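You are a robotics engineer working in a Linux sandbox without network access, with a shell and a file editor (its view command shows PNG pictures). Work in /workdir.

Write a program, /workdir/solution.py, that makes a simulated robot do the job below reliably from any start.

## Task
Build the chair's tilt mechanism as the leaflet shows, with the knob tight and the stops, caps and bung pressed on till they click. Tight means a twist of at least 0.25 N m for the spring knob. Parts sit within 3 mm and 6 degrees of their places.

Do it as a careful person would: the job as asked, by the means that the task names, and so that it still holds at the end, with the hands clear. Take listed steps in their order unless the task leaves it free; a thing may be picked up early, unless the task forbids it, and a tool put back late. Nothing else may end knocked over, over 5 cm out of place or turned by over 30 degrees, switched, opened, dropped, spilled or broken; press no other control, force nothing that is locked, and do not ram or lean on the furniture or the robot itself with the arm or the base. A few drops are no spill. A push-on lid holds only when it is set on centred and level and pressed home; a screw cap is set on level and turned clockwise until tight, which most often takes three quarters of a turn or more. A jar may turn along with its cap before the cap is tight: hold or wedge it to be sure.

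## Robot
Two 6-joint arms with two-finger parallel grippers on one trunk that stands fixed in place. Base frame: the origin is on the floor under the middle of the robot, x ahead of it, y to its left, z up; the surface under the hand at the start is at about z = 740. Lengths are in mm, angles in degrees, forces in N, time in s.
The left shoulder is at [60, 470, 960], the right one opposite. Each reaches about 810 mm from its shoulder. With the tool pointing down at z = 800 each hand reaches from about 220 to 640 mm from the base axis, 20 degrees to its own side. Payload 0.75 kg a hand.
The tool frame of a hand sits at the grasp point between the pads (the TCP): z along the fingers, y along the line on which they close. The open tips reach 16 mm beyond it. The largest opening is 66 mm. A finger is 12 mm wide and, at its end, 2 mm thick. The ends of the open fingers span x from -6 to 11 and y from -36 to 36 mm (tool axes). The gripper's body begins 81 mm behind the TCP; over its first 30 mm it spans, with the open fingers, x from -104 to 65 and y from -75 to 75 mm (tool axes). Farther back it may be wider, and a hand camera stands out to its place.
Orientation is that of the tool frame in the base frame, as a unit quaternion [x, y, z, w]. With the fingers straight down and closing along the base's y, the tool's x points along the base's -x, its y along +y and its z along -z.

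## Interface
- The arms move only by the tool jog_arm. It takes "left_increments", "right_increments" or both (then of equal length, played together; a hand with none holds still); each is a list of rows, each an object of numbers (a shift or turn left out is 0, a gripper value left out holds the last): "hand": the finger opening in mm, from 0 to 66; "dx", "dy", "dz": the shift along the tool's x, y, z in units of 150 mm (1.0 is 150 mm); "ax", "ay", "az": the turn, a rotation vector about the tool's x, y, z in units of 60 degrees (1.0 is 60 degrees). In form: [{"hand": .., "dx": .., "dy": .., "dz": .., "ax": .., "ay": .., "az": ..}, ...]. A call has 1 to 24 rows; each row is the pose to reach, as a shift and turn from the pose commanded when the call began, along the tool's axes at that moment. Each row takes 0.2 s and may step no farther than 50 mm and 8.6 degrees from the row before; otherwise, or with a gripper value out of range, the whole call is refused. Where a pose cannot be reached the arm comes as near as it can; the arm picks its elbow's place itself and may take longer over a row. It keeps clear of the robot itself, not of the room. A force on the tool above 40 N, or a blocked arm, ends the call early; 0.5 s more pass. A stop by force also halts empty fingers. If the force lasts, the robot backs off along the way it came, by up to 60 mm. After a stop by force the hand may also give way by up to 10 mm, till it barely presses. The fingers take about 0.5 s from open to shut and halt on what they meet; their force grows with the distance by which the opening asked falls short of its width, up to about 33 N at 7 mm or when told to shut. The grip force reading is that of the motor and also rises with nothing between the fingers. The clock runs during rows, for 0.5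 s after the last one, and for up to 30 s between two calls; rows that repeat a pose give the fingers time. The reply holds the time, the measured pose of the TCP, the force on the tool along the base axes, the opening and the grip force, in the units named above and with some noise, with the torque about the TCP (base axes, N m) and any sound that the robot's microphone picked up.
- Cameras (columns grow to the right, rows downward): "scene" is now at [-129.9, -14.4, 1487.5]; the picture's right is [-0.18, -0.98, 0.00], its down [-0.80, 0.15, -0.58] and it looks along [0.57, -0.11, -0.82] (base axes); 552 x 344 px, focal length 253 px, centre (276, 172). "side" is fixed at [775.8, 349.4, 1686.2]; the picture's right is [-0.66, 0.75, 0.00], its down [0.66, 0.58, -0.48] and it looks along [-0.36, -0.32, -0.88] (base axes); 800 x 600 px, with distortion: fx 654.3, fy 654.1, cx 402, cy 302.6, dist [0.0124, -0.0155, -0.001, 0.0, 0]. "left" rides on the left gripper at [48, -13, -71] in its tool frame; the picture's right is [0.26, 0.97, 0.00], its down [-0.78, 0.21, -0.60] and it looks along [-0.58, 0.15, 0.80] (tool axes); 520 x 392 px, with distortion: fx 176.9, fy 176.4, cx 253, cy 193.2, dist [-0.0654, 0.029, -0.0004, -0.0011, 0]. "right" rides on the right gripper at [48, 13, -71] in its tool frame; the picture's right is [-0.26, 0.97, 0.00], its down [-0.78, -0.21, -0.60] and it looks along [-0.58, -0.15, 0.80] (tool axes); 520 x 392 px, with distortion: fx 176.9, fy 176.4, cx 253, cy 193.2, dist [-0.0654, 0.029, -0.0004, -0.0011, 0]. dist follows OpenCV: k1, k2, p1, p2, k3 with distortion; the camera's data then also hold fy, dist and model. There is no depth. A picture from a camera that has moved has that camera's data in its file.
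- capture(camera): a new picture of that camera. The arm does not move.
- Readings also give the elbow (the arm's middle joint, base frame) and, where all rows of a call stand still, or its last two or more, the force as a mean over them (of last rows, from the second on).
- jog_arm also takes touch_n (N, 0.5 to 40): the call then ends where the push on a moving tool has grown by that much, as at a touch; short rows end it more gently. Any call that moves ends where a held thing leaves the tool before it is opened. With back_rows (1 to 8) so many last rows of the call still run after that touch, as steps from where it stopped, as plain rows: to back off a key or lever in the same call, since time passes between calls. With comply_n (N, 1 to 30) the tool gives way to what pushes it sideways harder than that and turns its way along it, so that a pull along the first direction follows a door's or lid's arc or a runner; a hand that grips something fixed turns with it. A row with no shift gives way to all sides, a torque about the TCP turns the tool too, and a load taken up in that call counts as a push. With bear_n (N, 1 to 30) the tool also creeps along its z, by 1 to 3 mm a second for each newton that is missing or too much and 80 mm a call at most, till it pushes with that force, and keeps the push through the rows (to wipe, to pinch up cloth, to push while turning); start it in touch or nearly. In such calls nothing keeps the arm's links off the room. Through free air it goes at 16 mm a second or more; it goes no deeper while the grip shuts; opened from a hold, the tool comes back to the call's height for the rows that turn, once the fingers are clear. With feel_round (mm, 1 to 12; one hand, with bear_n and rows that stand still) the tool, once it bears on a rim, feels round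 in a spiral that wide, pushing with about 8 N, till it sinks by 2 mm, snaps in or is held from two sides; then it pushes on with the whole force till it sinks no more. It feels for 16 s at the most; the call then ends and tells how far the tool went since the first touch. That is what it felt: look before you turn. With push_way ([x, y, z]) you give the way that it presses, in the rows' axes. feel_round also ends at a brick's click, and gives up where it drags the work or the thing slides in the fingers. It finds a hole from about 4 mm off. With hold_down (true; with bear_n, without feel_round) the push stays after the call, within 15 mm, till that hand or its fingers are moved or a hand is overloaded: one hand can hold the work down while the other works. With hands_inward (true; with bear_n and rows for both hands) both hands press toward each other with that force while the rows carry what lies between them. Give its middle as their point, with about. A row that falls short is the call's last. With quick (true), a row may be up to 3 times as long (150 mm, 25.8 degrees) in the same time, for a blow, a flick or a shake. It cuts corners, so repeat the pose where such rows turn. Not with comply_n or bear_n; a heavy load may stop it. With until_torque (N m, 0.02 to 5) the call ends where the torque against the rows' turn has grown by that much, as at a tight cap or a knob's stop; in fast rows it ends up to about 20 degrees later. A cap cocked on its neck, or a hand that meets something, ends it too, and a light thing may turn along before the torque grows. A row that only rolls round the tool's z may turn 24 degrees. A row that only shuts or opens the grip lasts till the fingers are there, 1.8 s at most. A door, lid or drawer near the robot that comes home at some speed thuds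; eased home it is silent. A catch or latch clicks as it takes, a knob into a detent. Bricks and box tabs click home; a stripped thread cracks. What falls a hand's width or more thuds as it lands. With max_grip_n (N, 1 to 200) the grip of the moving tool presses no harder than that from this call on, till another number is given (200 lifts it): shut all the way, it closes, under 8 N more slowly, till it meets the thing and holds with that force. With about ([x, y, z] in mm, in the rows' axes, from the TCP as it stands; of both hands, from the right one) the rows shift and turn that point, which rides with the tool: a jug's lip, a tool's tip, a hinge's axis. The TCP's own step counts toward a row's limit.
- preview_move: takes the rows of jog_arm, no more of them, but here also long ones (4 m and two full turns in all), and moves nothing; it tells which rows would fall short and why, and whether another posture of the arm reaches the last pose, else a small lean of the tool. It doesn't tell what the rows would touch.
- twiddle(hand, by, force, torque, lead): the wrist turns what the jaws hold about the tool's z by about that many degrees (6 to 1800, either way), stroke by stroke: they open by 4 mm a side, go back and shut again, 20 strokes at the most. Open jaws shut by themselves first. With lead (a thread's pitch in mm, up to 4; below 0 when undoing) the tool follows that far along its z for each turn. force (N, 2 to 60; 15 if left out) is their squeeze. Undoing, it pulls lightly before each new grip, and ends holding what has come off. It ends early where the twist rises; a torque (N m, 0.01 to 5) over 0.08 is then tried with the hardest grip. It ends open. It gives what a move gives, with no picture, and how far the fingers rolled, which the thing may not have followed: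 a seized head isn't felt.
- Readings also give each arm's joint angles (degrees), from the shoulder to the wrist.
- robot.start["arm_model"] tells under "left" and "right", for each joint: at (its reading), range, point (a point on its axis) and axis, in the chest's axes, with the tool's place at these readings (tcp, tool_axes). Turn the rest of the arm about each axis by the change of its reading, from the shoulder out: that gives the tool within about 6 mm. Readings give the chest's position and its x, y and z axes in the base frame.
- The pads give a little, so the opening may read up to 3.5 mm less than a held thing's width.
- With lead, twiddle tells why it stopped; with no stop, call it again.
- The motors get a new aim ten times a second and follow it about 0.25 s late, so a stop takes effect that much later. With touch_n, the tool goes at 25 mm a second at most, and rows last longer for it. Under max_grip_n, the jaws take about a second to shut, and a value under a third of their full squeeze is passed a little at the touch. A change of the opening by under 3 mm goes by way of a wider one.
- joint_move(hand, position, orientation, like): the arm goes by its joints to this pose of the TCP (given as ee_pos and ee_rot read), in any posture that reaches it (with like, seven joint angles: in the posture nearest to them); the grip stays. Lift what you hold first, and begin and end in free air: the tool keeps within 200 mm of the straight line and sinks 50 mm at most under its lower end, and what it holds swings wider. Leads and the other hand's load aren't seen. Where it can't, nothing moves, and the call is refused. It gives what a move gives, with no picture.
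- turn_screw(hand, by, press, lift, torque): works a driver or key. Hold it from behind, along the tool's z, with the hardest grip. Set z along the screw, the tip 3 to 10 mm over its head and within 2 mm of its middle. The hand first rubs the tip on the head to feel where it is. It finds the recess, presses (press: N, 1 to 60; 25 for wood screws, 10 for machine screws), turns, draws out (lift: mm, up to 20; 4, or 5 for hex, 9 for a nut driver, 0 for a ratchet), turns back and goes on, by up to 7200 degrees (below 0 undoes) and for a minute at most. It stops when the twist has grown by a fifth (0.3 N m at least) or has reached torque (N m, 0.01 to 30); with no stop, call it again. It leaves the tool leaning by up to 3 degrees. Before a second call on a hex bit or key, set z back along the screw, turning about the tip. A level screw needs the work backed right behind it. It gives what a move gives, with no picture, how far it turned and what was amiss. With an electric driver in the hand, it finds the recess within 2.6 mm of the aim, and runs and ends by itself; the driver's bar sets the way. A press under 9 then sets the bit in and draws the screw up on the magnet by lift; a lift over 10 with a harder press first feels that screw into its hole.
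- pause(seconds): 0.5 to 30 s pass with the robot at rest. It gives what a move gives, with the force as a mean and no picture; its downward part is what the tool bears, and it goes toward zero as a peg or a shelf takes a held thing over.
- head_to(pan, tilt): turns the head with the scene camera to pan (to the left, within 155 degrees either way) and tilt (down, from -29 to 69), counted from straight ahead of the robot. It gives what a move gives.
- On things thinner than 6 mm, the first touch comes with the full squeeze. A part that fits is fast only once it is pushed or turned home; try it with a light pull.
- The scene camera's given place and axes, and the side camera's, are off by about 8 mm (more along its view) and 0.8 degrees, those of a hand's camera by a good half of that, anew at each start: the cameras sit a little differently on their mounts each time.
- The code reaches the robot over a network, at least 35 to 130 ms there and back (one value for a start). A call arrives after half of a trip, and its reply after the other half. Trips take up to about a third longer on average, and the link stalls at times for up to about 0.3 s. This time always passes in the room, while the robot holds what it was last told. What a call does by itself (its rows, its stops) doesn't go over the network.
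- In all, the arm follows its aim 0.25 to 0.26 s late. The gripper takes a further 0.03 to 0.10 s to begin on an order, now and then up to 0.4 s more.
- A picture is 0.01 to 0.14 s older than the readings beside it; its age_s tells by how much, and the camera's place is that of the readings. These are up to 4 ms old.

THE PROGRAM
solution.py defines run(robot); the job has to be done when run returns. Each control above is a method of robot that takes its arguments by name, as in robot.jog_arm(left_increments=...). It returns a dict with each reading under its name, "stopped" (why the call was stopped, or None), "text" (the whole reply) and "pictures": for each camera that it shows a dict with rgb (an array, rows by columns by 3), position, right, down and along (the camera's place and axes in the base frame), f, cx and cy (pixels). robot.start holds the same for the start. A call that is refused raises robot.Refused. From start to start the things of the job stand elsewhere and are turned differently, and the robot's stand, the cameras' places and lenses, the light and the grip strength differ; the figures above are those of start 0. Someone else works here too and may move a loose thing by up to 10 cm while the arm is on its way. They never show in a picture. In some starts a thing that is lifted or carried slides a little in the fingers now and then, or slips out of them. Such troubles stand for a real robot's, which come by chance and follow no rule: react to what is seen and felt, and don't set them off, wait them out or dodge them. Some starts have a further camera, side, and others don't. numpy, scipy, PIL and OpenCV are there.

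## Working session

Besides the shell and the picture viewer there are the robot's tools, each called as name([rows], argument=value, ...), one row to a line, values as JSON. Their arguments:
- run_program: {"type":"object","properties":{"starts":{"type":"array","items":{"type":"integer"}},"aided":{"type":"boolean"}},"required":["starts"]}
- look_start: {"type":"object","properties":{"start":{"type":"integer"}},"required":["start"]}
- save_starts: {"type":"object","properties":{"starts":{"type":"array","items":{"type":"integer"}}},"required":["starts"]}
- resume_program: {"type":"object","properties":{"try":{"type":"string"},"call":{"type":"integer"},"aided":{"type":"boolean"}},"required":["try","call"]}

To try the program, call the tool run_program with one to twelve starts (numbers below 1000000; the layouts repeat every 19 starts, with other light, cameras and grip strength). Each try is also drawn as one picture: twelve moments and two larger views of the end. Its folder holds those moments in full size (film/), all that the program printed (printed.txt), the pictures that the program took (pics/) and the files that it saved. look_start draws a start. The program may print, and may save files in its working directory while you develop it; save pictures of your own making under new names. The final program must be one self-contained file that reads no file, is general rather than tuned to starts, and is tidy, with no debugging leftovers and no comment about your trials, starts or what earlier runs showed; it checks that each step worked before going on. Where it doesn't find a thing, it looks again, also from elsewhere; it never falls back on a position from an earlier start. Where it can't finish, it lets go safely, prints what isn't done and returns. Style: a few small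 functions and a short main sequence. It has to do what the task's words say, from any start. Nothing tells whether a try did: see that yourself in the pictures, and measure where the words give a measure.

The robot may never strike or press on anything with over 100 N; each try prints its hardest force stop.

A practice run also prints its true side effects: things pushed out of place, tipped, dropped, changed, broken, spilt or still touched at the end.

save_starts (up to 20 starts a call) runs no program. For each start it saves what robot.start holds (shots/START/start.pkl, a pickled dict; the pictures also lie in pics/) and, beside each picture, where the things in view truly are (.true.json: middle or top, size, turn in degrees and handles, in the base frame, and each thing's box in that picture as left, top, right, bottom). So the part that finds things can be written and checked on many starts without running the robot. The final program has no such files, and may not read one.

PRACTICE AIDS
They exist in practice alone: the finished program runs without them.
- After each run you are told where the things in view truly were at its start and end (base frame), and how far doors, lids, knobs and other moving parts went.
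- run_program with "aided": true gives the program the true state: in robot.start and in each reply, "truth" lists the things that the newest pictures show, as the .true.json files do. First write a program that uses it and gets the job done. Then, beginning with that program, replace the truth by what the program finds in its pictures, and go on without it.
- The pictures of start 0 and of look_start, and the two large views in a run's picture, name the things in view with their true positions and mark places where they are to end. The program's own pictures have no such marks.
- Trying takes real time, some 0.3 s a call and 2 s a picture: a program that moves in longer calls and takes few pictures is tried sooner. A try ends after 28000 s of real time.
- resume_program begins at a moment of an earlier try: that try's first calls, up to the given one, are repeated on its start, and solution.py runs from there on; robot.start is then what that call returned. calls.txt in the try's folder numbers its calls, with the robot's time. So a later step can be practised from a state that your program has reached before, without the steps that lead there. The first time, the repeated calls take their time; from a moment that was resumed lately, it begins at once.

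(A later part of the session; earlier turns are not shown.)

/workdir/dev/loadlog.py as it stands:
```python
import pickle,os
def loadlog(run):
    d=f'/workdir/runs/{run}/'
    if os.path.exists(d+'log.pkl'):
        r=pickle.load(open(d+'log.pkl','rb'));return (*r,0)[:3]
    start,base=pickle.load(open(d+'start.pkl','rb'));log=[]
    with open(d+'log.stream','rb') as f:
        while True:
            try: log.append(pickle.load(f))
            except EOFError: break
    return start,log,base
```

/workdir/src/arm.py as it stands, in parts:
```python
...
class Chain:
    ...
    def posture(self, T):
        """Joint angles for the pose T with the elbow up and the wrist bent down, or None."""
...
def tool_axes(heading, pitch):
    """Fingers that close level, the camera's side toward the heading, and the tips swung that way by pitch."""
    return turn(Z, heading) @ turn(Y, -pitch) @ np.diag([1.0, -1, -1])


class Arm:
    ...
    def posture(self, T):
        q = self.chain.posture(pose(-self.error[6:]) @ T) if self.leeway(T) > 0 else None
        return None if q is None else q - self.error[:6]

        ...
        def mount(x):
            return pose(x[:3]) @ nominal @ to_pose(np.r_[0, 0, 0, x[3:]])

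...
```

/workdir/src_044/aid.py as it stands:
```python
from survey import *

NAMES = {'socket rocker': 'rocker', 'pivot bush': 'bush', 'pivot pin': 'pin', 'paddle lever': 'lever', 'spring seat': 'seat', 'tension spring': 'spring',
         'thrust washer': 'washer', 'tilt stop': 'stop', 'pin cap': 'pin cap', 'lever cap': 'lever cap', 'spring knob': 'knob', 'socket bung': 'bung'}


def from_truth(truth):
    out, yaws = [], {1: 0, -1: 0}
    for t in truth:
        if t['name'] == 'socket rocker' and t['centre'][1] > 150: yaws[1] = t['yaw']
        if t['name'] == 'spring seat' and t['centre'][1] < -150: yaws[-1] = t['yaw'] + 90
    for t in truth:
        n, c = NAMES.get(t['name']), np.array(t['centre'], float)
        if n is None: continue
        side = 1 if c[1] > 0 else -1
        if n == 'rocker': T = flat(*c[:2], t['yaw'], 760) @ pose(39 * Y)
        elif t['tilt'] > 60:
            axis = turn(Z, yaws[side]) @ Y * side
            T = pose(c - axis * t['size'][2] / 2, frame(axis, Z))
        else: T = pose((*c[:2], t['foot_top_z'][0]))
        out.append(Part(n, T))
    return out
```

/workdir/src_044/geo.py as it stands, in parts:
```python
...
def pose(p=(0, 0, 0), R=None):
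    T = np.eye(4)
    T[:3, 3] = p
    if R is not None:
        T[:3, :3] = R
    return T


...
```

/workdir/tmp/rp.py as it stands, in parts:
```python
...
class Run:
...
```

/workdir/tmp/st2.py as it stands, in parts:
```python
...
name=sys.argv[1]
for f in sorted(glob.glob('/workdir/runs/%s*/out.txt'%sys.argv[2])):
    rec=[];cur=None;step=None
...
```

```bash
cd /workdir; cat src/parts.py src/survey.py
```

```text
from edge import *

TABLE, TRAY, CRADLE = 740.0, 752.0, 776.0
PEGS = [(-19, -72, 0), (19, -72, 0), (12, 90, 0)]
PIVOT, STUD = np.array([0, -10, 30.0]), np.array([0, 46, 0.0])


def plate_model():
    solids = [box((-75, 75), (-110, 110), (0, 4), "dark"), Rod(4.8, 4, 58, "veil", STUD),
              Rod(5, 58, 91, "steel", STUD), Rod((5, 4), 91, 92, "steel", STUD)]
    solids += [Rod(4, 0, 4, None, (x, y, 0)) for x in (-60, 60) for y in (-95, 95)]
    solids += [Rod(2.5, 11.5, 11.8, "steel", peg) for peg in PEGS]
    for x in (-1, 1):
        solids += [box((31.3 * x, 45.1 * x), (-26, 6), (4, 19), "dark"),
                   Rod(16, 31.3 * x, 45.1 * x, "dark", PIVOT, X), Rod(8.3, 31.3 * x, 45.1 * x, None, PIVOT, X)]
    return solids


def rocker_model():
    barrel, socket = (0, -56, 14), (0, -107, 0)
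    return [box((-30, 30), (-132, -68.4), (0, 28), "steel"), box((-26, 26), (-68.4, 54), (0, 7), "steel"),
            Rod(13.8, -30, 30, "steel", barrel, X), Rod(18, 28, 50, "steel", socket), Rod(14, 28, 50, None, socket),
            Rod(5.8, 0, 7, None), box((-30, 30), (-112, -104), (10, 18), None), Rod(5.2, -30, 30, None, barrel, X)]


def cap_model(radius, height, bore, paint):
    return [Rod((radius - 0.7, radius), 0, 0.7, paint), Rod(radius, 0.7, height - 0.9, paint),
            Rod((radius, radius - 0.9), height - 0.9, height, paint), Rod(bore, 0, height - 4, None)]


def finger_model(side, paint):
    wedge = [(x, y, 16) for x in (8.5, -1.6) for y in (0, 0.3)] + grid((19.9, -17.4), (3.9, 21.4), (-36,)).tolist()
    root = [(x, y, z) for y in (4, 24.5) for x, z in ((20, -36), (-17.4, -36), (27, -56), (21, -80), (-22, -80), (-22, -52))]
    return [Block(np.multiply(wedge, (1, side, 1)), paint), Block(np.multiply(root, (1, side, 1)), "veil"),
            Rod(13.5, 4.5 * side, 24.5 * side, "veil", (14.8, 0, -51.2), Y)]


MODELS = {
    "plate": plate_model(),
    "rocker": rocker_model(),
    "stop": cap_model(8.6, 12, 2.6, "yellow"),
    "bush": [Rod((7.1, 7.85), 0, 1, "white"), Rod(7.85, 1, 14, "white"), Rod(11.85, 14, 22, "white"), Rod(5.2, 0, 22, None)],
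    "pin": [Rod((3.4, 4.9), 0, 3, "brass"), Rod(4.9, 3, 122, "brass"), Rod(9.55, 122, 137, "brass")],
    "pin cap": cap_model(10.1, 18, 5.2, "red"),
    "lever": [Rod((2.6, 3.6), 0, 2, "steel"), Rod(3.6, 2, 152, "steel"), Rod(6.5, 73, 77, "steel"),
              box((-6, 6), (-15.3, 15.3), (151, 198), "dark")],
    "lever cap": cap_model(8.1, 18, 3.8, "blue"),
    "seat": [Rod(18.4, 0, 6.5, "brass"), Rod(10.2, 6.5, 12, "brass"), Rod(5.5, 0, 12, None)],
    "spring": [Rod((13.9, 15.1), 0, 1.7, "green"), Rod(15.1, 1.7, 42.3, "green"), Rod((15.1, 13.9), 42.3, 44, "green"),
               Rod(11.5, 0, 44, None)],
    "washer": [Rod(18.2, 0, 5, "white"), Rod(5.8, 0, 5, None)],
    "knob": [Rod(23.7, 0, 27, "dark"), Rod((22.3, 19.7), 27, 32, "dark")],
    "bung": [Rod((11.3, 12), 0, 2, "orange"), Rod(12, 2, 12, "orange"), Rod(18, 12, 23.5, "orange"), Rod((18, 16.7), 23.5, 25, "orange")],
}
FINGERS = {side: finger_model(side, "veil") for side in (-1, 1)}
RAIL = ([box((-40, 40), (8, 30), (5, 10), "veil")], np.eye(4))


def corners(name):
    return np.vstack([apply(s.place, s.corners) for s in MODELS[name] if s.paint])


def middle(name):
    return (corners(name).min(0) + corners(name).max(0)) / 2


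def skin(name):
    """Points all over the part."""
    return np.vstack([apply(s.place, s.edges(1000 * X, 8)[:, :3]) for s in MODELS[name] if s.paint])


def shell(low, high, step):
    """Points on the walls between two level rectangles, each given as (x from, x to, y from, y to, z)."""
    points = []
    for x0, x1, y0, y1, z in np.linspace(low, high, int(abs(high[4] - low[4]) / step) + 2):
        xs, ys = (np.linspace(a, b, int(abs(b - a) / step) + 2) for a, b in ((x0, x1), (y0, y1)))
        points += [grid(xs, (y0, y1), (z,)), grid((x0, x1), ys, (z,))]
    return np.unique(np.vstack(points), axis=0)


FINGER_SHELL = np.vstack([shell((-1.6, 8.5, 0, 2, 16), (-17.4, 20, 3.9, 21.4, -36), 4),
                          shell((-22, 28, 4, 24.5, -42), (-22, 28, 4, 24.5, -80), 7)])
BODY_SHELL = np.vstack([shell((-35, 35, -75, 75, -81), (-35, 35, -75, 75, -150), 14),
                        shell((-104, -35, -25, 25, -103), (-104, -35, -25, 25, -150), 14),
                        shell((30, 66, -35, 35, -66), (30, 66, -35, 35, -110), 12),
                        grid(np.arange(-35, 36, 7), np.linspace(-75, 75, 22), [-81]),
                        grid(np.linspace(-104, -35, 11), np.linspace(-25, 25, 8), [-103]),
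                        grid(np.linspace(30, 66, 6), np.arange(-35, 36, 7), [-66])])


HAND_BOUNDS = np.vstack([grid((-35, 35), (-75, 75), (-81, -150)), grid((-104, 66), (-30, 30), (-100, -150)),
                         grid((-45, 45), (-45, 45), (-170, -230))])


def hand_model(opening):
    fingers = [Block(s.corners + side * opening / 2 * Y, "veil") for side in (-1, 1) for s in FINGERS[side][:2]]
    return fingers + [box((-35, 35), (-75, 75), (-210, -81), "veil"), box((-104, -35), (-25, 25), (-150, -103), "veil"),
                      box((30, 66), (-35, 35), (-110, -66), "veil")]


def hand_shell(openings):
    finger = np.vstack([FINGER_SHELL + Y * opening / 2 for opening in np.ravel(openings)])
    return np.vstack([finger, finger * (1, -1, 1), BODY_SHELL])


class Kind:
    """How a part is handled. It goes in along its -z, with the end at its origin first.

    spot: where the pads take it; width: its width there; beyond: how far the tips pass that spot;
    entry: how far from its place it meets the rim that it must pass; force: the hardest push that it may need;
    leans: the angles between tool and part for fitting it, the best one first; tilts: how it can rest;
    support: what the other hand does meanwhile; spins: the turns about its z that leave it the same, if it is
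    not round; stage: how far from its place a rod is taken anew, and where; bore: whether it has a blind hole;
    aim: where the search for the way in begins.
    """

    def __init__(self, spot, width, beyond, entry, force, leans, tilts,
                 support=None, spins=None, stage=None, bore=False, clicks=False, aim=(0, 0)):
        self.spot, self.width, self.beyond, self.entry, self.force = np.array(spot, float), width, beyond, entry, force
        self.leans, self.tilts, self.support, self.spins, self.stage, self.bore = leans, tilts, support, spins, stage, bore
        self.clicks, self.aim = clicks, aim


DOWN, LEVEL = (15, 0, 5, 10, 20, 25, 30, 35), (-55, -45, -50, -60, -65)
KINDS = {
    "stop": Kind((0, 0, 8), 17, 4.5, 8, 6, DOWN, (0, 90), bore=True, clicks=True),
    "rocker": Kind((0, -107, 41), 36, 9, 76, 8, DOWN, (0,), spins=(0,), aim=(-0.5, -1.7)),
    "bush": Kind((0, 0, 21), 23.7, 4, 13.5, 8, LEVEL, (0, 82, 180), "brace"),
    "pin": Kind((0, 0, 80), 10, 5, 122, 8, (-50, *LEVEL), (88,), "back", stage=(54, 132)),
    "pin cap": Kind((0, 0, 13), 20, 3, 15, 8, LEVEL, (0, 90), "back", bore=True, clicks=True),
    "lever": Kind((0, 0, 55), 7, 5, 74.5, 8, (-50, *LEVEL), (89,), "brace", spins=(0, 180), stage=(32, 90)),
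    "lever cap": Kind((0, 0, 13), 16, 2, 14.5, 8, LEVEL, (0, 90), "back", bore=True, clicks=True),
    "seat": Kind((0, 0, 4.5), 37, 3, 69, 6, DOWN, (0, 180)),
    "spring": Kind((0, 0, 30), 30.5, 10, 8.5, 6, DOWN, (0, 90)),
    "washer": Kind((0, 0, 3), 36.4, 3.5, 18.5, 6, DOWN, (0,)),
    "knob": Kind((0, 0, 23), 47, 9, 14, 4, (0,), (0, 90), bore=True),
    "bung": Kind((0, 0, 20), 36, 4.5, 13, 6, DOWN, (0, 65, 180), clicks=True),
}


def sideways(x, y, side):
    return pose((x, y, PIVOT[2]), frame(side * X, Z))


STEPS = [("stop", pose(np.add(peg, 4 * Z))) for peg in PEGS] + [
    ("rocker", pose(STUD + 16 * Z)),
    ("bush", sideways(31.1, PIVOT[1], 1)),
    ("bush", sideways(-31.1, PIVOT[1], -1)),
    ("pin", sideways(-69, PIVOT[1], 1)),
    ("pin cap", sideways(-53.1, PIVOT[1], -1)),
    ("lever", sideways(44.5, -62, -1)),
    ("lever cap", sideways(30, -62, 1)),
    ("seat", pose(STUD + 23 * Z)),
    ("spring", pose(STUD + 29.5 * Z)),
    ("washer", pose(STUD + 73.5 * Z)),
    ("knob", pose(STUD + 78.5 * Z)),
    ("bung", pose(PIVOT + (0, -51, 23))),
]
from dbg import *

CELL = 2.5
FLOOR = np.stack(np.meshgrid(np.arange(150, 820, CELL), np.arange(-720, 720, CELL), indexing="ij"), -1)


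def paints_in(view, bodies):
    """The paint that every fourth pixel shows of these bodies."""
    h, w = view.rgb.shape[:2]
    pixels = grid(np.arange(1.5, h, 4), np.arange(1.5, w, 4))[:, ::-1]
    return cast(bodies, view.rays(pixels))[1].reshape(-1, (w + 2) // 4)


def enlarge(view, mask):
    """A coarse mask at the size of the picture, shrunk from its edges."""
    return cv2.resize(cv2.erode(mask.astype(np.float32), np.ones((3, 3))), view.rgb.shape[1::-1])


def how_well_seen(view, points):
    """The pixels of a grid of points in the room, and weights that tell how well the picture shows them."""
    if "clear" not in view.maps:
        view.maps["clear"] = enlarge(view, paints_in(view, view.veils) == "") > 0.5
    P = apply(inv(view.place), points).astype(np.float32)
    uv = view.pixels(P)
    weight = sample(view.maps["clear"].astype(np.float32), uv) * view.inside(uv, 8) * (P[..., 2] > 0)
    return uv, weight * (250 / np.linalg.norm(P, axis=2)) ** 3


def overhead(view, image, z):
    """The image as it lies on the level z, and how well each cell of that level is seen."""
    coarse = FLOOR[::4, ::4] + 1.5 * CELL
    uv, weight = how_well_seen(view, np.dstack([coarse, np.full(coarse.shape[:2], z)]))
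    uv, weight = (cv2.resize(a, FLOOR.shape[1::-1]) for a in (uv, cv2.erode(weight, np.ones((2, 2)))))
    return sample(image, uv), weight


def find_plate(view):
    """The plate's pose as the head sees it, but for half a turn."""
    dark, seen = overhead(view, look_of(view, "dark"), TABLE)
    dark = np.where(seen > 0, np.tanh(2 * (dark - np.percentile(dark[seen > 0], 40)) - 1), 0).astype(np.float32)
    cells, best = grid(*[np.arange(-64, 65) * CELL] * 2), (-np.inf,)
    for yaw in range(0, 180, 4):
        out = (np.abs(cells @ turn(Z, yaw)[:2, :2]) - (75, 110)).max(1).reshape(129, 129)
        inner, rim = (out < -2), (out > 2) & (out < 16)
        score = cv2.filter2D(dark, -1, (inner / inner.sum() - rim / rim.sum()).astype(np.float32))
        best = max(best, (score.max(), *FLOOR.reshape(-1, 2)[score.argmax()], yaw))
    return flat(*best[1:], TABLE)


def plate_in(view, guess, doubt):
    """The plate's pose in the camera from a guess in the room that may be so many mm off, and the share that fits."""
    T, plate = inv(view.place) @ guess, MODELS["plate"]
    if doubt:
        steps = np.arange(-doubt, doubt + 0.1, 4.0)
        moves = T @ np.array([flat(*g) for g in grid(steps, steps, np.arange(-12, 13, 3))])
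        T = moves[np.argmax(scan(view, (plate, T), view.veils, moves, 5, 9))]
    spread, reaches = ((10, 10, 10, 3, 3, 3), (16, 10, 6, 4, 3, 2)) if doubt else ((4, 4, 4, 1.5, 1.5, 1.5), (10, 6, 4, 3, 2))
    x, _, ((good, count),) = fit([(view, plate, lambda x: T @ to_pose(x), lambda x: view.veils)], spread, reaches)
    return T @ to_pose(x), good / max(count, 60)


def stud_score(view, T):
    steel, rest = ([s for s in MODELS["plate"] if (s.paint == "steel") == want] for want in (True, False))
    return scan(view, (steel, T), view.veils + [(rest, T)], T[None], 1.5, 2)[0]


def fit_errors(arms, sights, plate):
    """Finds the errors of both arms' readings from their sights of the plate; returns its pose."""
    def misses(x):
        at = flat(*x[18:], TABLE)
        out = [to_vector(inv(seen) @ inv(arm.true(q, x[9 * arms.index(arm):][:9]) @ arm.mount) @ at) * (1, 1, 1, 3, 3, 3)
               for arm, q, seen in sights]
        return np.r_[np.ravel(out), x[:18] / np.tile((1, 1, 1, 4, 4, 4, 8, 8, 8), 2)]

    found = least_squares(misses, np.r_[arms[0].error, arms[1].error, plate[:2, 3], heading_of(plate[:, 0])], loss="soft_l1")
    for k, arm in enumerate(arms):
        arm.error = found.x[9 * k:][:9]
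    say('   errors', np.abs(found.fun[:-18].reshape(-1, 6)).mean(0), np.abs(found.fun[:-18].reshape(-1, 6)).max(0))
    return flat(*found.x[18:], TABLE)


def tour(arm, spot):
    """Pictures of the spot from all round."""
    views, back = [], arm.outward(spot) + 180
    for turned, pitch, distance in ((50, -25, 230), (0, -40, 220), (-40, -25, 230), (-70, 0, 230),
                                    (-110, 35, 210), (-130, 20, 210), (-130, 45, 220)):
        for more, nearer in ((0, 0), (10, 0), (20, 0), (20, 40), (20, 80), (20, 120)):
            at = spot + nearer * turn(Z, back) @ X
            T = arm.viewpoint(at, back - turned * arm.side, pitch + (more if abs(turned) > 90 else -more), distance)
            T[2, 3] = max(T[2, 3], 875)
            if arm.posture(T) is not None:
                arm.travel(T, 10 if len(views) == 2 else 66, 875)
                views.append(arm.look())
                break
    return views


def sweep(arm):
    """Pictures of the table on the arm's side."""
    views = []
    for x, y, heading, pitch in ((500, 240, -120, 30), (550, 260, -90, 10), (540, 340, -30, 30), (460, 390, -30, 30),
                                 (420, 340, -90, 30), (370, 390, -90, -5)):
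        arm.travel(pose((x, y * arm.side, 940), tool_axes(heading * arm.side, pitch)), 66)
        views.append(arm.look())
    arm.park()
    return views


def calibrate(robot, arms):
    """Looks round, and finds the plate and the errors of the arms. Returns the plate's pose and the pictures."""
    for arm in arms:
        arm.park(66)
    robot.head_to(pan=0, tilt=52)
    plate = find_plate(View(robot.capture(camera="scene")["pictures"]["scene"]))
    tours, found = [(tour(arm, plate[:3, 3] + 20 * Z), sweep(arm)) for arm in arms], []
    for arm, (near, far) in zip(arms, tours):
        arm.white = colour_cast(near + far)
        arm.fit_mount([arm.situate(view) for view in near + far[:2]])
        found += [(arm, view, plate_in(arm.situate(view), plate, 56)[0]) for view in near]
    half = max((flat(0, 0, 0), flat(0, 0, 180)), key=lambda H: sum(stud_score(view, T @ H) for _, view, T in found))
    fits, plate = [(arm, view, *plate_in(view, view.place @ T @ half, 0)) for arm, view, T in found], plate @ half
    for least in (0.75, 0.7):
        sights = [(arm, view.q, T) for arm, view, T, share in fits if share > least]
        say(' '.join('%d' % (100 * f[-1]) for f in fits))
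        if min(sum(sight[0] is arm for sight in sights) for arm in arms) < 3:
            raise Trouble("the plate was not found")
        plate = fit_errors(arms, sights, plate)
        fits = [(arm, view, *plate_in(arm.situate(view), plate, 0)) for arm, view, _ in found]
    if np.median([f[-1] for f in fits]) < 0.6:
        raise Trouble("the plate did not lie still")
    return plate, [arm.situate(view) for arm, (near, far) in zip(arms, tours) for view in near + far]
```

```bash
cd /workdir; for d in runs/04[2-5]_start*; do grep -H -A6 '^spin' $d/out.txt | grep -E 'spin|plate at|TROUBLE' | sed 's#runs/##; s#/out.txt##' | tr '\n' ' ' | cut -c1-260; echo; done | grep -v '^$'
```

```text
042_start19:spin right 131 90 84.27811427055487 042_start19-plate at [390.5 -90.2] 1 
042_start2:spin right -20 270 13.658674764699859 042_start2-plate at [ 370.4 -131.5] -2 
043_start41:spin right -39 270 29.5951946777648 043_start41-plate at [359.3 -63. ] -2 
043_start56:spin right 111 90 90.72802491773233 043_start56-plate at [ 372.2 -125.4] 3 
044_start57:spin right 153 90 83.80014259032212 044_start57-plate at [389.1 -89.1] 2 
044_start58:spin left 63 270 116.90482879805705 044_start58-plate at [413.6  21.1] 2 
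044_start60:spin right -40 270 31.050987822820737 044_start60-plate at [378.1 -66.9] -8 044_start60:spin right -20 270 11.66645774725644 044_start60-plate at [378.4 -65.8] -2 
044_start61:spin right -186 270 165.09457927323646 044_start61-plate at [ 281.4 -121. ] -174 044_start61:spin right -186 270 167.01719182780337 044_start61-plate at [298.5 -65.1] -5 
044_start65:spin right 98 90 86.21446558046253 044_start65-plate at [435.8 -27.5] 2 
044_start66:spin right 184 90 95.82523072870751 044_start66-plate at [ 417.4 -100.7] 3 
044_start71:spin right -101 270 88.19848200340618 044_start71-plate at [ 365.7 -116. ] -3 
044_start73:spin right 104 90 86.7963186585364 044_start73-plate at [375.2 -66. ] 1 
044_start74:spin right -191 90 195.06412765119435 044_start74-plate at [346.6 -33.9] -39 044_start74:spin right -51 270 34.058306633287486 044_start74-TROUBLE the right arm was stopped: stopped in row 1 (right hand): the force on the tool passed its limit at 4
044_start75:spin right 111 90 90.61075470638193 044_start75-plate at [ 374.6 -125.7] 3 
045_start76:spin right 153 90 83.46386321225256 045_start76-plate at [379.  -84.3] 2 
045_start78:spin right -22 270 15.002456387823939 045_start78-plate at [ 380.9 -127.5] -7 
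045_start80:spin right -184 90 190.52531421985424 045_start80-plate at [437.1 -12.8] -172 045_start80:spin right -183 90 190.49707674061938 045_start80-TROUBLE the plate is not to be seen #129 
045_start82:spin right 100 90 86.49813976980434 045_start82-plate at [370.6 -57.2] 1 
045_start85:spin right 183 90 94.53905097032842 045_start85-plate at [ 401.1 -106.6] 8 045_start85:spin right 20 90 87.41020321648216 045_start85-plate at [ 400.4 -104.7] 0 
045_start86:spin right 175 90 93.9980925341498 045_start86-plate at [362.7 -43.7] 3 
045_start87:spin right 29 90 91.194490593505 045_start87-plate at [ 402.2 -108.3] 0 
045_start89:spin right -102 270 90.1059131099996 045_start89-plate at [370.  -52.4] -8 045_start89:spin right -20 270 11.61705031892518 045_start89-plate at [364.1 -64. ] -5 
045_start92:spin right 103 90 88.02597249199036 045_start92-plate at [386.9 -76.8] 2 
045_start93:spin right -189 90 193.694423258053 045_start93-TROUBLE the right arm was stopped: stopped in row 13 (right hand): the force on the tool passed its limit at 40 N (the readings are from after the stop); the commanded pose is now the measured one #11
```

```bash
cd /workdir; cat tmp/calls.py; cat src/dbg.py; cat src/y2.py; cat build.py
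```

```text
import sys,pickle,numpy as np
sys.path.insert(0,'/workdir/src')
sys.path.append('/workdir/dev')
from loadlog import loadlog
np.set_printoptions(precision=1,suppress=True,linewidth=200)
def extra(reply):
    return [l for l in reply['text'].split('\n') if l and not l.startswith(('left_', 'right_', 'chest', 'head pan', 'time_s', 'left joints', 'right joints', 'stops so far'))]
st,log,base=loadlog(sys.argv[1])
a,b=int(sys.argv[2]),int(sys.argv[3])
for i in range(a,b+1):
    n,k,o=log[i-1-base]
    if n=='capture':
        print(i,'capture',k['camera'],[(t['name'],t['centre']) for t in o.get('truth',[]) if len(sys.argv)>4 and sys.argv[4] in t['name']]);continue
    h='left' if 'left_increments' in k else 'right'
    rows=k.get(h+'_increments',[{}])
    print(i,o['time_s'],h[0],len(rows),rows[0].get('hand',''),np.array(o[h+'_ee_pos']),'gap',o[h+'_finger_gap'],'F',np.array(o[h+'_ft_force']),[l[:90] for l in extra(o)])
from arm import *
import pickle, io, base64, zlib, time, resource
np.set_printoptions(precision=1, suppress=True, linewidth=200, legacy='1.25')
RESUME = None


class Tap:
    """Logs every call."""
    def __init__(s, robot):
        s.r, s.start, s.Refused, s.log, s.n = robot, robot.start, robot.Refused, [], 0
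        s.notes, s.seen, s.base = [], [], 0
        s.note(robot.start)
    def note(s, out):
        if out.get('truth'): s.seen = out['truth']
    def __getattr__(s, name):
        def call(**k):
            out = getattr(s.r, name)(**k)
            s.n += 1
            with open('log.stream', 'ab') as f: pickle.dump((name, k, out if name == 'capture' else {a: b for a, b in out.items() if a != 'pictures'}), f)
            s.note(out)
            return out
        return call
    def save(s):
        pickle.dump((s.start, s.base), open('start.pkl', 'wb'))
        pickle.dump(s.notes, open('notes.pkl', 'wb'))


def thing(truth, name, near=None):
    L = [t for t in truth if t['name'] == name]
    if near is not None: L.sort(key=lambda t: np.linalg.norm(np.array(t['centre'][:2]) - near[:2]))
    return L[0] if L else None



def extra(reply):
    return [l for l in reply['text'].split('\n') if l and not l.startswith(('left_', 'right_', 'chest', 'head pan', 'time_s', 'left joints', 'right joints', 'stops so far'))]


def checkpoint(tap, state, label=''):
    names = {id(v): k for k, v in globals().items() if isinstance(v, type)}
    class P(pickle.Pickler):
        def persistent_id(s, o):
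            if o is tap: return 'robot'
            if isinstance(o, type) and id(o) in names: return names[id(o)]
            if isinstance(o, dict) and 'pictures' in o: return 'reply'
    b = io.BytesIO(); P(b).dump((tap.n, state))
    open('state_%d.pkl' % tap.n, 'wb').write(b.getvalue())
    tap.save()
    say('CHECKPOINT', tap.n, label, 'cpu', round(time.process_time()), 'mb', resource.getrusage(0).ru_maxrss // 1024, time.strftime('%H:%M'))


def restore(tap):
    class U(pickle.Unpickler):
        def persistent_load(s, k):
            return tap if k == 'robot' else tap.start if k == 'reply' else globals()[k]
    tap.n, state = U(io.BytesIO(zlib.decompress(base64.b64decode(RESUME)))).load()
    tap.base = tap.n
    return state
from aid import *
from job import *


def verify(bench, part):
    truth = bench.robot.seen
    p = thing(truth, 'cheek plate')
    if isinstance(part, Hold):
        T, name = part.place(), part.part.name
        L = [t for t in truth if NAMES.get(t['name']) == name]
        if L and p:
            c = apply(T, middle(name)); t = min(L, key=lambda t: np.linalg.norm(c - t['centre']))
            P = flat(*p['centre'][:2], p['yaw'], TABLE)
            say('   inhand', apply(inv(bench.plate), c) - apply(inv(P), t['centre']), t['tilt'], round(np.degrees(np.arccos(np.clip(T[2, 2], -1, 1)))))
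        return
    fitted = part in bench.fitted
    c = apply(bench.plate @ part.place if fitted else part.place, middle(part.name))
    L = [t for t in truth if NAMES.get(t['name']) == part.name]
    if not L: return
    t = min(L, key=lambda t: np.linalg.norm(c - t['centre']))
    if fitted and p:
        P = flat(*p['centre'][:2], p['yaw'], TABLE)
        say('   TRUE', part.name, apply(inv(P), t['centre']) - apply(part.place, middle(part.name)), 'yaw', wrapped(t['yaw'] - p['yaw']), 'tilt', t['tilt'], 'plate', p['centre'][:2], p['yaw'])
    else:
        say('   true', c - t['centre'], 'tilt', t['tilt'], round(np.degrees(np.arccos(np.clip(part.place[2, 2], -1, 1)))))


def run(robot):
    robot = Tap(robot)
    cv2.setNumThreads(1)
    try:
        state = restore(robot) if RESUME else dict(bench=Bench(robot), action='')
        bench = state['bench']
        try:
            if state['action'] == 'fit_part' and bench.last is not None and bench.last.arm.busy is bench.last:
                attempt(secure, bench)
            build(bench)
        except Trouble as trouble:
            print('Stopped', trouble)
        leave(bench)
        print('fitted', len(bench.fitted), bench.doubts)
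    finally:
        robot.save()
"""build.py MAIN [RUN:CALL] [final]"""
import sys, re, base64, zlib
args = sys.argv[1:]
final = 'final' in args
res = [a for a in args if ':' in a]
extra = [a for a in args if ':' not in a and a != 'final']
mods = [m for m in 'geo edge parts arm dbg survey find plan hands job'.split() if not (final and m == 'dbg')]
import os
mods = [m for m in mods if os.path.exists(f'/workdir/src/{m}.py')] + extra
imports, body = [], []
for m in mods:
    keep = []
    for l in open(f'/workdir/src/{m}.py').read().split('\n'):
        if re.match(r'from \w+ import \*', l): continue
        if final and (re.match(r'\s*(say|noted|checkpoint|verify|\w+\.note)\(', l) or l.endswith('#dbg')): continue
        if re.match(r'(import |from \S+ import )', l):
            if l not in imports: imports.append(l)
        elif l == 'RESUME = None' and res:
            run, call = res[0].split(':')
            keep.append('RESUME = %r' % base64.b64encode(zlib.compress(open(f'/workdir/runs/{run}/state_{call}.pkl', 'rb').read())).decode())
        else: keep.append(l)
    body.append('\n'.join(keep).strip('\n'))
head = open('/workdir/src/head.txt').read() if os.path.exists('/workdir/src/head.txt') else ''
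open('/workdir/solution.py', 'w').write(head + '\n'.join(sorted(imports, key=lambda l: (l.startswith('from'), l))) + '\n\n' + '\n\n\n'.join(body) + '\n')
```

```bash
cd /workdir/tmp; cat rp.py; cat > t1.py <<'E'
from rp import *
import glob
st=sorted(glob.glob('../runs/045_start80/state_*.pkl'),key=lambda s:int(s.split('_')[-1][:-4]))
print([s.split('_')[-1] for s in st])
r=Run('045_start80',int(st[0].split('_')[-1][:-4]))
for a in r.b.arms:
    print(a.hand,a.chain.range.round(),a.chain.axes.round(2)[[0,3,5]],a.chain.at, a.mount[:3,3])
    for h in (0,60,120,180,240,300):
        q=a.posture(pose((400,-60*-a.side,763),tool_axes(h,0)))
        print(h,None if q is None else q.round())
E
OMP_NUM_THREADS=1 python t1.py; grep -n -A8 '^spin' ../runs/045_start80/out.txt | cut -c1-150
```

```text
import sys,pickle,io;sys.path.insert(0,'/workdir/src');sys.path.append('/workdir/dev')
import job,arm as A,dbg,find,hands,survey,plan,aid
from job import *
from aid import NAMES
from loadlog import loadlog
def _say(*a): print(*a)
for m in (job,A,dbg,find,hands,survey,plan): m.say=_say
class Run:
    def __init__(s,run,state=None):
        import glob
        d=f'/workdir/runs/{run}/';s.start,s.log,s.base=loadlog(run);s.notes=pickle.load(open(d+'notes.pkl','rb'))
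        L=sorted(int(f.split('_')[-1][:-4]) for f in glob.glob(d+'state_*.pkl'));state=max([L[0]]+[k for k in L if k<=(state or 0)])
        class U(pickle.Unpickler):
            def persistent_load(_,k): return None if k=='robot' else s.start if k=='reply' else getattr(job,k)
        s.b=U(open(d+f'state_{state}.pkl','rb')).load()[1]['bench']
        t=s.b.table
        if len(t.bodies)<3:
            t.bodies.append((LEAFLET,flat(max(tray.place[0,3]+tray.half[0] for tray in t.trays),np.mean([tray.place[1,3] for tray in t.trays]),0,TABLE)))
    def entry(s,n): return s.log[n-1-s.base]
    def view(s,n):
        name,k,o=s.entry(n);a=s.b.arms[k['camera']=='right'];m=n
        while s.entry(m)[0]!='jog_arm': m-=1
        a.read(s.entry(m)[2]);v=View(o['pictures'][a.hand]);v.q,v.gap,v.arm,v.truth,v.n=a.q,a.gap,a,o.get('truth'),n
        return a.situate(v)
    def views(s,a,b): return [s.view(n) for n in range(a,b+1) if s.entry(n)[0]=='capture' and s.entry(n)[1]['camera']!='scene']
['59.pkl', '129.pkl', '132.pkl', '134.pkl', '136.pkl']
left [[-175.  175.]
 [-104.   70.]
 [   2.  178.]
 [-175.  175.]
 [-105.  126.]
 [-175.  175.]] [[ 0.   0.  -1. ]
 [-0.6  0.8 -0.1]
 [ 0.  -0.   1. ]] [55.7 35.3 46.7  0.1 99.5 55.4] [ 48.6  -9.2 -68.5]
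0 [  50.   50.   68.    0.   63. -131.]
60 [ 50.  50.  68.   0.  63. -71.]
120 [ 50.  50.  68.   0.  63. -11.]
180 [50. 50. 68.  1. 63. 49.]
240 [ 50.  50.  68.   1.  63. 109.]
300 [ 50.  50.  68.   0.  63. 169.]
right [[-175.  175.]
 [-104.   70.]
 [   2.  178.]
 [-175.  175.]
 [-105.  126.]
 [-175.  175.]] [[ 0.   0.   1. ]
 [ 0.9  0.5 -0.1]
 [-0.  -0.  -1. ]] [27.2  0.2 98.   0.  83.  27. ] [ 57.2  19.9 -75.3]
0 [  51.   49.   69.    1.   59. -129.]
60 [ 51.  49.  70.   1.  59. 171.]
120 [ 51.  49.  70.   1.  59. 111.]
180 [51. 49. 69.  1. 59. 51.]
240 [51. 49. 69.  1. 59. -9.]
300 [ 51.  49.  69.   1.  59. -69.]
34:spin right -184 90 190.52531421985424
35-   plate [ 8.9  1.4 -0.9  0.7  0.1  5.3] 43 374
36-   plate [ 30.6 -40.5   0.2  -0.   -0.  -12.4] 12 348
37-   plate [ 75.1 -67.2  -1.1   0.6  -0.2   0. ] 310 319
38-plate at [437.1 -12.8] -172
39-drag right [-38.2, -10.0, 13.0, -90.0, 0.0] [-82.  -55.8   0. ] 9.0
40-   plate [-2.2  0.2 -1.5  0.5  1.1  0.1] 296 311
41-   plate [-0.7 -1.6 -0.3  0.5  1.  -0.2] 265 272
42-plate at [361.9 -76.7] -171
43:spin right -183 90 190.49707674061938
44-   plate [ 1.6  0.5 -0.2  0.7 -0.3 -0. ] 357 372
45-   plate [-0.3  7.  -1.3  0.7  0.2 -0.6] 61 334
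46-   plate [20.9  8.1 -1.1  1.  -0.2  1.4] 98 350
47-   plate [-37.2 -19.7   0.2  -0.3  -0.2 -29.7] 35 370
48-TROUBLE the plate is not to be seen #129
49-CHECKPOINT 129  cpu 30 mb 378 07:18
50-===== 0 fit_part #129
51-plate at [380.4 -71.9] -28
```

```bash
cd /workdir; grep -H '^take knob' runs/0[34]*/out.txt | cut -c1-90; grep -n 'q\[5\]\|\[5\]' src/*.py | cut -c1-170
```

```text
runs/042_start15/out.txt:take knob right 0.5 [ 313.7 -187.8  755.8] [   0.     4.5   29.4 
runs/042_start15/out.txt:take knob right 0.6 [ 312.5 -197.   755.6] [  0.    0.   31.  127
runs/043_start41/out.txt:take knob right 0.3 [ 435.7 -149.5  761. ] [   0.4   -2.4   30.6 
runs/043_start56/out.txt:take knob right 0.4 [ 302.  -299.5  762.3] [   1.4   -3.2   30.1 
runs/043_start56/out.txt:take knob right 0.4 [ 490.4 -400.7  767. ] [  0.    0.   31.   68
runs/043_start56/out.txt:take knob right 0.4 [ 490.3 -398.5  766.8] [  0.    0.   31.  155
runs/044_start58/out.txt:take knob right 1.3 [ 600.6 -263.   767.6] [   0.     0.    31.  
runs/044_start60/out.txt:take knob right 0.3 [ 435.2 -149.   761.1] [   0.1   -2.4   30.6 
runs/044_start60/out.txt:take knob right 2.7 [ 454.7 -274.1  775.5] [  6.1   0.   27.5 155
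runs/044_start60/out.txt:take knob right 0.6 [ 482.3 -315.   771.6] [  0.    0.   31.  133
runs/044_start60/out.txt:take knob right 0.3 [ 520.2 -276.5  770.6] [  0.    0.   31.   23
runs/044_start60/out.txt:take knob right 0.3 [ 521.7 -276.6  771.9] [  0.    0.   31.   46
runs/044_start60/out.txt:take knob right 0.3 [ 521.3 -277.6  771.7] [  0.    0.   31.   46
runs/044_start61/out.txt:take knob right 0.4 [ 519.  -468.5  765.6] [  0.    0.   31.    6
runs/044_start62/out.txt:take knob right 6.2 [ 632.1 -358.9  753.6] [   0.     0.    31.  
runs/044_start65/out.txt:take knob right 0.3 [ 438.9 -126.3  755.2] [   2.5   -2.5   30.1 
runs/044_start65/out.txt:take knob right 3.9 [ 509.3 -327.3  777.4] [   6.6    0.    26.4 
runs/044_start65/out.txt:take knob right 0.6 [ 518.4 -326.2  779.7] [   5.4    0.    28.5 
runs/044_start65/out.txt:take knob right 4.2 [ 513.6 -319.2  776.5] [   6.6   -0.    26.4 
runs/044_start65/out.txt:take knob right 3.6 [ 517.9 -318.5  775.6] [   6.6    0.    26.4 
runs/044_start65/out.txt:take knob right 3.6 [ 508.8 -302.3  777.6] [  6.3   0.   27.  151
runs/044_start65/out.txt:take knob right 0.6 [ 513.2 -331.   783.9] [   5.4   -0.    28.5 
runs/044_start65/out.txt:take knob right 3.8 [ 507.1 -325.   781.6] [   6.6    0.    26.4 
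runs/044_start65/out.txt:take knob right 0.6 [ 511.9 -327.2  783.9] [   5.4    0.    28.5 
runs/044_start65/out.txt:take knob right 3.9 [ 507.  -321.5  779.2] [   6.6    0.    26.4 
runs/044_start65/out.txt:take knob right 3.9 [ 506.2 -321.4  780.1] [   6.6    0.    26.4 
runs/044_start66/out.txt:take knob right 0.3 [ 409.6 -220.2  756.1] [ -1.2   4.3  29.4 118
runs/044_start71/out.txt:take knob right 0.4 [ 562.7 -443.6  765.8] [   0.     0.    31.  
runs/044_start72/out.txt:take knob right 0.5 [ 313.2 -187.7  755.9] [   0.     4.5   29.4 
runs/044_start72/out.txt:take knob right 0.4 [ 498.6 -264.3  768.2] [  0.    0.   31.  155
runs/044_start73/out.txt:take knob right 3.9 [ 607.6 -454.4  764. ] [  5.7   0.   28.  159
runs/044_start73/out.txt:take knob right 3.4 [ 607.7 -454.7  764.2] [   5.7   -0.    28.  
runs/044_start73/out.txt:take knob right 3.7 [ 606.8 -451.9  766.8] [   6.6    0.1   26.4 
runs/044_start73/out.txt:take knob right 2.4 [ 547.6 -414.5  780.2] [   6.3   -0.    27.  
runs/044_start73/out.txt:take knob right 4.4 [ 548.2 -410.6  775.6] [   6.6    0.    26.4 
runs/044_start74/out.txt:take knob right 0.8 [ 654.3 -354.4  753.5] [ -3.4   0.9  30.1 168
runs/044_start74/out.txt:take knob right 0.3 [ 537.9 -368.8  771.1] [   0.     0.    31.  
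runs/044_start75/out.txt:take knob right 0.3 [ 302.  -299.   762.2] [   0.2   -1.2   30.9 
runs/044_start75/out.txt:take knob right 0.5 [ 489.3 -400.5  767.1] [  0.    0.   31.   23
runs/045_start82/out.txt:take knob right 0.4 [ 410.6 -462.8  758.4] [   0.     0.    30.  
runs/045_start82/out.txt:take knob right 0.5 [ 414.7 -466.9  759.1] [   0.     0.    30.  
runs/045_start83/out.txt:take knob right 0.6 [ 481.7 -459.7  757.6] [   0.     0.    30.  
runs/045_start85/out.txt:take knob right 0.3 [ 408.6 -220.7  760.2] [   2.5    2.5   29.1 
runs/045_start85/out.txt:take knob right 0.3 [ 593.  -353.8  772.3] [  0.    0.   30.  155
runs/045_start86/out.txt:take knob right 0.6 [ 378.5 -460.6  757.4] [   0.     0.    30.  
runs/045_start87/out.txt:take knob right 0.4 [ 569.3 -238.7  758.9] [  0.    0.   30.  142
runs/045_start88/out.txt:take knob right 1.4 [ 585.1 -365.2  757.2] [   0.     0.    30.  
runs/045_start92/out.txt:take knob right 0.8 [ 607.1 -455.5  769.2] [  3.5   0.   29.1 173
runs/045_start92/out.txt:take knob right 0.3 [ 531.5 -355.5  771.3] [  0.    0.   30.  166
src/arm.py:76:        q[5] *= np.sign(J[3:, 3] @ J[3:, 5])
src/job.py:266:        return np.inf if q is None else max(abs(q[5]), abs(q[5] - by))
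src/job.py:281:        by = np.clip(by, arm.q[5] - 165, arm.q[5] + 165)
src/job.py:398:        arm.roll(-150 - arm.q[5], 22)
src/job.py:402:        before = arm.q[5]
src/job.py:404:        knob.place[2, 3] = max(knob.place[2, 3] - (arm.q[5] - before) / 360 * 1.25, hold.seat[2, 3])
src/job.py:405:        say('stroke', round(arm.q[5] - before), free, arm.gap, round(knob.place[2, 3], 1), arm.reply[arm.hand + '_ft_torque'][2])
src/job.py:407:        tight = stops > 1 and arm.q[5] - before < 60 and knob.place[2, 3] < hold.seat[2, 3] + 5
src/job.py:426:        seat = seat @ flat(0, 0, plan.arm.posture(plan.goal @ plan.grasp)[5] + 140)
src/plan.py:34:    beyond = 30 - q[4], abs(q[3]) - 70, abs(q[5]) - 150, 50 - q[2], q[1] - 56, 30 - arm.leeway(T)
```

```bash
cd /workdir; for d in runs/04[2-5]_start*; do if grep -q 'rolled' $d/out.txt; then echo $d; grep -B1 -A1 -E 'rolled' $d/out.txt | grep -v '^--' | cut -c1-60 | head -9; grep '^stroke' $d/out.txt | awk '{printf "%s/%s/%s ", $2,$5,$6} END {print ""}' | cut -c1-330; fi; done
```

```text
runs/043_start56
     u2 [0.1 0.2 8.2] [] #929
     rolled [-0.9 -0.8  6.9] [] #930
     pulled [-1.  -0.7  7.2] [] #931
299/84.4/0.11 299/83.4/0.13 299/82.3/0.14 299/81.3/0.12 300/80.3/0.13 299/79.2/0.18 182/78.6/-0.65 8/78.6/-0.85 
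runs/044_start58
     u0 [-0.  -0.1  7.9] [] #866
     rolled [-0.5  0.6  6.5] [] #867
     pulled [-0.3  1.1  6.7] [] #868
300/84.1/0.14 300/83.0/0.14 299/82.0/0.13 300/81.0/0.12 300/79.9/0.14 300/78.9/0.12 178/78.5/-0.88 23/78.5/-0.22 
runs/044_start60
     u4 [-0.2 -0.1 17.6] [] #823
     rolled [ 3.1 -0.1 17.7] [] #824
     pulled [ 1.   1.5 23.8] [] #825
     u4 [ 2.2  0.9 18.1] [] #834
     rolled [-0.2 -1.2 18.1] [] #835
     pulled [-0.9  0.2 21.7] [] #836
     u4 [-1.   2.3 18.4] [] #844
     rolled [ 0.2  3.  18.4] [] #845
     pulled [-2.1  5.6 25.2] [] #846

runs/044_start61
     u2 [-0.4  1.2  8.6] [] #1031
     rolled [-1.   1.1  7. ] [] #1032
     pulled [-1.   1.3  7.2] [] #1033
299/84.4/0.15 299/83.4/0.11 299/82.4/0.11 299/81.3/0.1 299/80.3/0.12 299/79.2/0.13 
runs/044_start62
     u4 [-1.4  0.3  9.6] [] #710
     rolled [-0.6 -0.1  7.6] [] #711
     pulled [-0.4  0.4  7.8] [] #712
299/85.2/0.1 299/84.1/0.08 299/83.1/0.15 299/82.1/0.12 299/81.0/0.16 299/80.0/0.14 146/79.5/-0.42 3/79.5/-0.59 
runs/044_start71
     u0 [-0.   0.6  8.1] [] #913
     rolled [-0.6  1.4  7. ] [] #914
     pulled [-0.5  1.8  7.3] [] #915
299/84.6/0.14 299/83.5/0.1 299/82.5/0.17 299/81.5/0.16 299/80.4/0.17 299/79.4/0.17 299/78.5/0.1 
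runs/044_start72
     u4 [0.3 1.4 9.5] [] #831
     rolled [-0.5  1.5  8.3] [] #832
     pulled [-0.7  1.3  8.6] [] #833
300/86.0/0.15 300/84.9/0.13 299/83.9/0.13 300/82.8/0.11 299/81.8/0.12 299/80.8/0.11 180/80.1/-1.04 4/80.1/-0.44 
runs/044_start74
     u4 [-0.3 -0.2 10. ] [] #1138
     rolled [-0.7 -0.6  8. ] [] #1139
     pulled [-0.9 -0.4  8.3] [] #1140
299/85.7/0.12 300/84.7/0.1 299/83.6/0.08 299/82.6/0.12 299/81.5/0.1 299/80.5/0.08 147/80.0/-0.85 4/80.0/-1.08 
runs/044_start75
     u4 [-0.8  0.3  8.4] [] #910
     rolled [-0.  -0.4  6.9] [] #911
     pulled [ 0.2 -0.3  7.3] [] #912
299/84.5/0.13 299/83.5/0.14 300/82.4/0.17 299/81.4/0.14 299/80.4/0.15 299/79.3/0.15 161/78.8/-0.46 10/78.7/-0.84 
runs/045_start82
     u4 [ 0.2 -0.9 12.3] [] #888
     rolled [ 0.5 -0.9 11. ] [] #889
     pulled [ 0.5 -0.7 11. ] [] #890
294/88.4/0.13 294/87.4/0.09 295/86.4/0.12 294/85.4/0.13 294/84.3/0.15 294/83.3/0.13 162/82.8/-0.59 13/82.7/-0.44 
runs/045_start83
     u4 [ 0.4 -1.1 12.2] [] #1097
     rolled [ 0.6 -1.1 11.2] [] #1098
     pulled [ 0.4 -0.8 11.5] [] #1099
     u4 [ 1.9 -0.2 16.9] [] #1110
     rolled [ 1.1 -0.8 11.5] [] #1111
     pulled [ 0.6 -0.5 11.8] [] #1112
294/89.1/0.17 294/88.1/0.1 294/87.0/0.08 295/86.0/0.11 294/85.0/0.14 294/84.0/0.1 193/83.3/-0.39 21/83.2/-0.63 
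runs/045_start85
     u4 [ 0.2  0.1 11.9] [] #941
     rolled [ 0.5  0.4 10.4] [] #942
     pulled [ 0.7 -0.5 10.2] [] #943
295/87.8/0.1 295/86.7/0.15 295/85.7/0.14 294/84.7/0.11 295/83.7/0.07 295/82.6/0.08 149/82.1/-0.35 11/82.1/-0.4 
runs/045_start86
     u4 [-0.  -0.3 11.6] [] #885
     rolled [-0.4  0.   9.8] [] #886
     pulled [-0.5  0.2  9.7] [] #887
294/87.2/0.11 294/86.2/0.13 295/85.1/0.08 294/84.1/0.14 294/83.1/0.15 294/82.1/0.13 155/81.5/-0.62 9/81.5/-0.52 
runs/045_start87
     u4 [ 0.4  1.3 12.5] [] #806
     rolled [-0.6  0.8 11.1] [] #807
     pulled [-0.6  0.7 11.3] [] #808
     u4 [ 0.7  1.5 13.1] [] #821
     rolled [-0.5  1.1 12. ] [] #822
     pulled [-0.5  0.8 12.3] [] #823
     u4 [-0.2  2.1 13.8] [] #835
     rolled [-1.5  1.5 12.1] [] #836
     pulled [-1.6  1.3 12.3] [] #837
294/90.7/0.11 295/89.7/0.11 294/88.7/0.1 295/87.6/0.12 295/86.6/0.12 295/85.6/0.08 276/84.6/-0.69 12/84.6/-0.71 17/84.5/-0.56 20/84.5/-0.6 4/84.4/-0.7 17/84.4/-0.86 4/84.4/-0.65 6/84.4/-0.51 14/84.3/-0.83 5/84.3/-0.57 9/84.3/-0.66 18/84.2/-0.83 4/84.2/-0.64 3/84.2/-0.49 4/84.2/-0.64 3/84.2/-0.58 3/84.1/-0.56 3/84.1/-0.46 3/84.1/
runs/045_start88
     u4 [-2.7 -0.3 16.8] [] #832
     rolled [ 1.3 -1.3 12.2] [] #833
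     pulled [ 1.5 -1.4 12.3] [] #834
294/89.7/0.12 294/88.6/0.15 294/87.6/0.09 294/86.6/0.08 294/85.6/0.1 294/84.6/0.12 292/83.5/-0.63 15/83.5/-0.73 
runs/045_start92
     u4 [ 0.9  0.4 12.4] [] #885
     rolled [ 0.6  0.3 10.4] [] #886
     pulled [0.1 0.4 9.9] [] #887
294/87.6/0.08 294/86.6/0.15 294/85.6/0.1 294/84.5/0.13 294/83.5/0.08 294/82.5/0.1 163/81.9/-0.72 23/81.8/-0.49 
```

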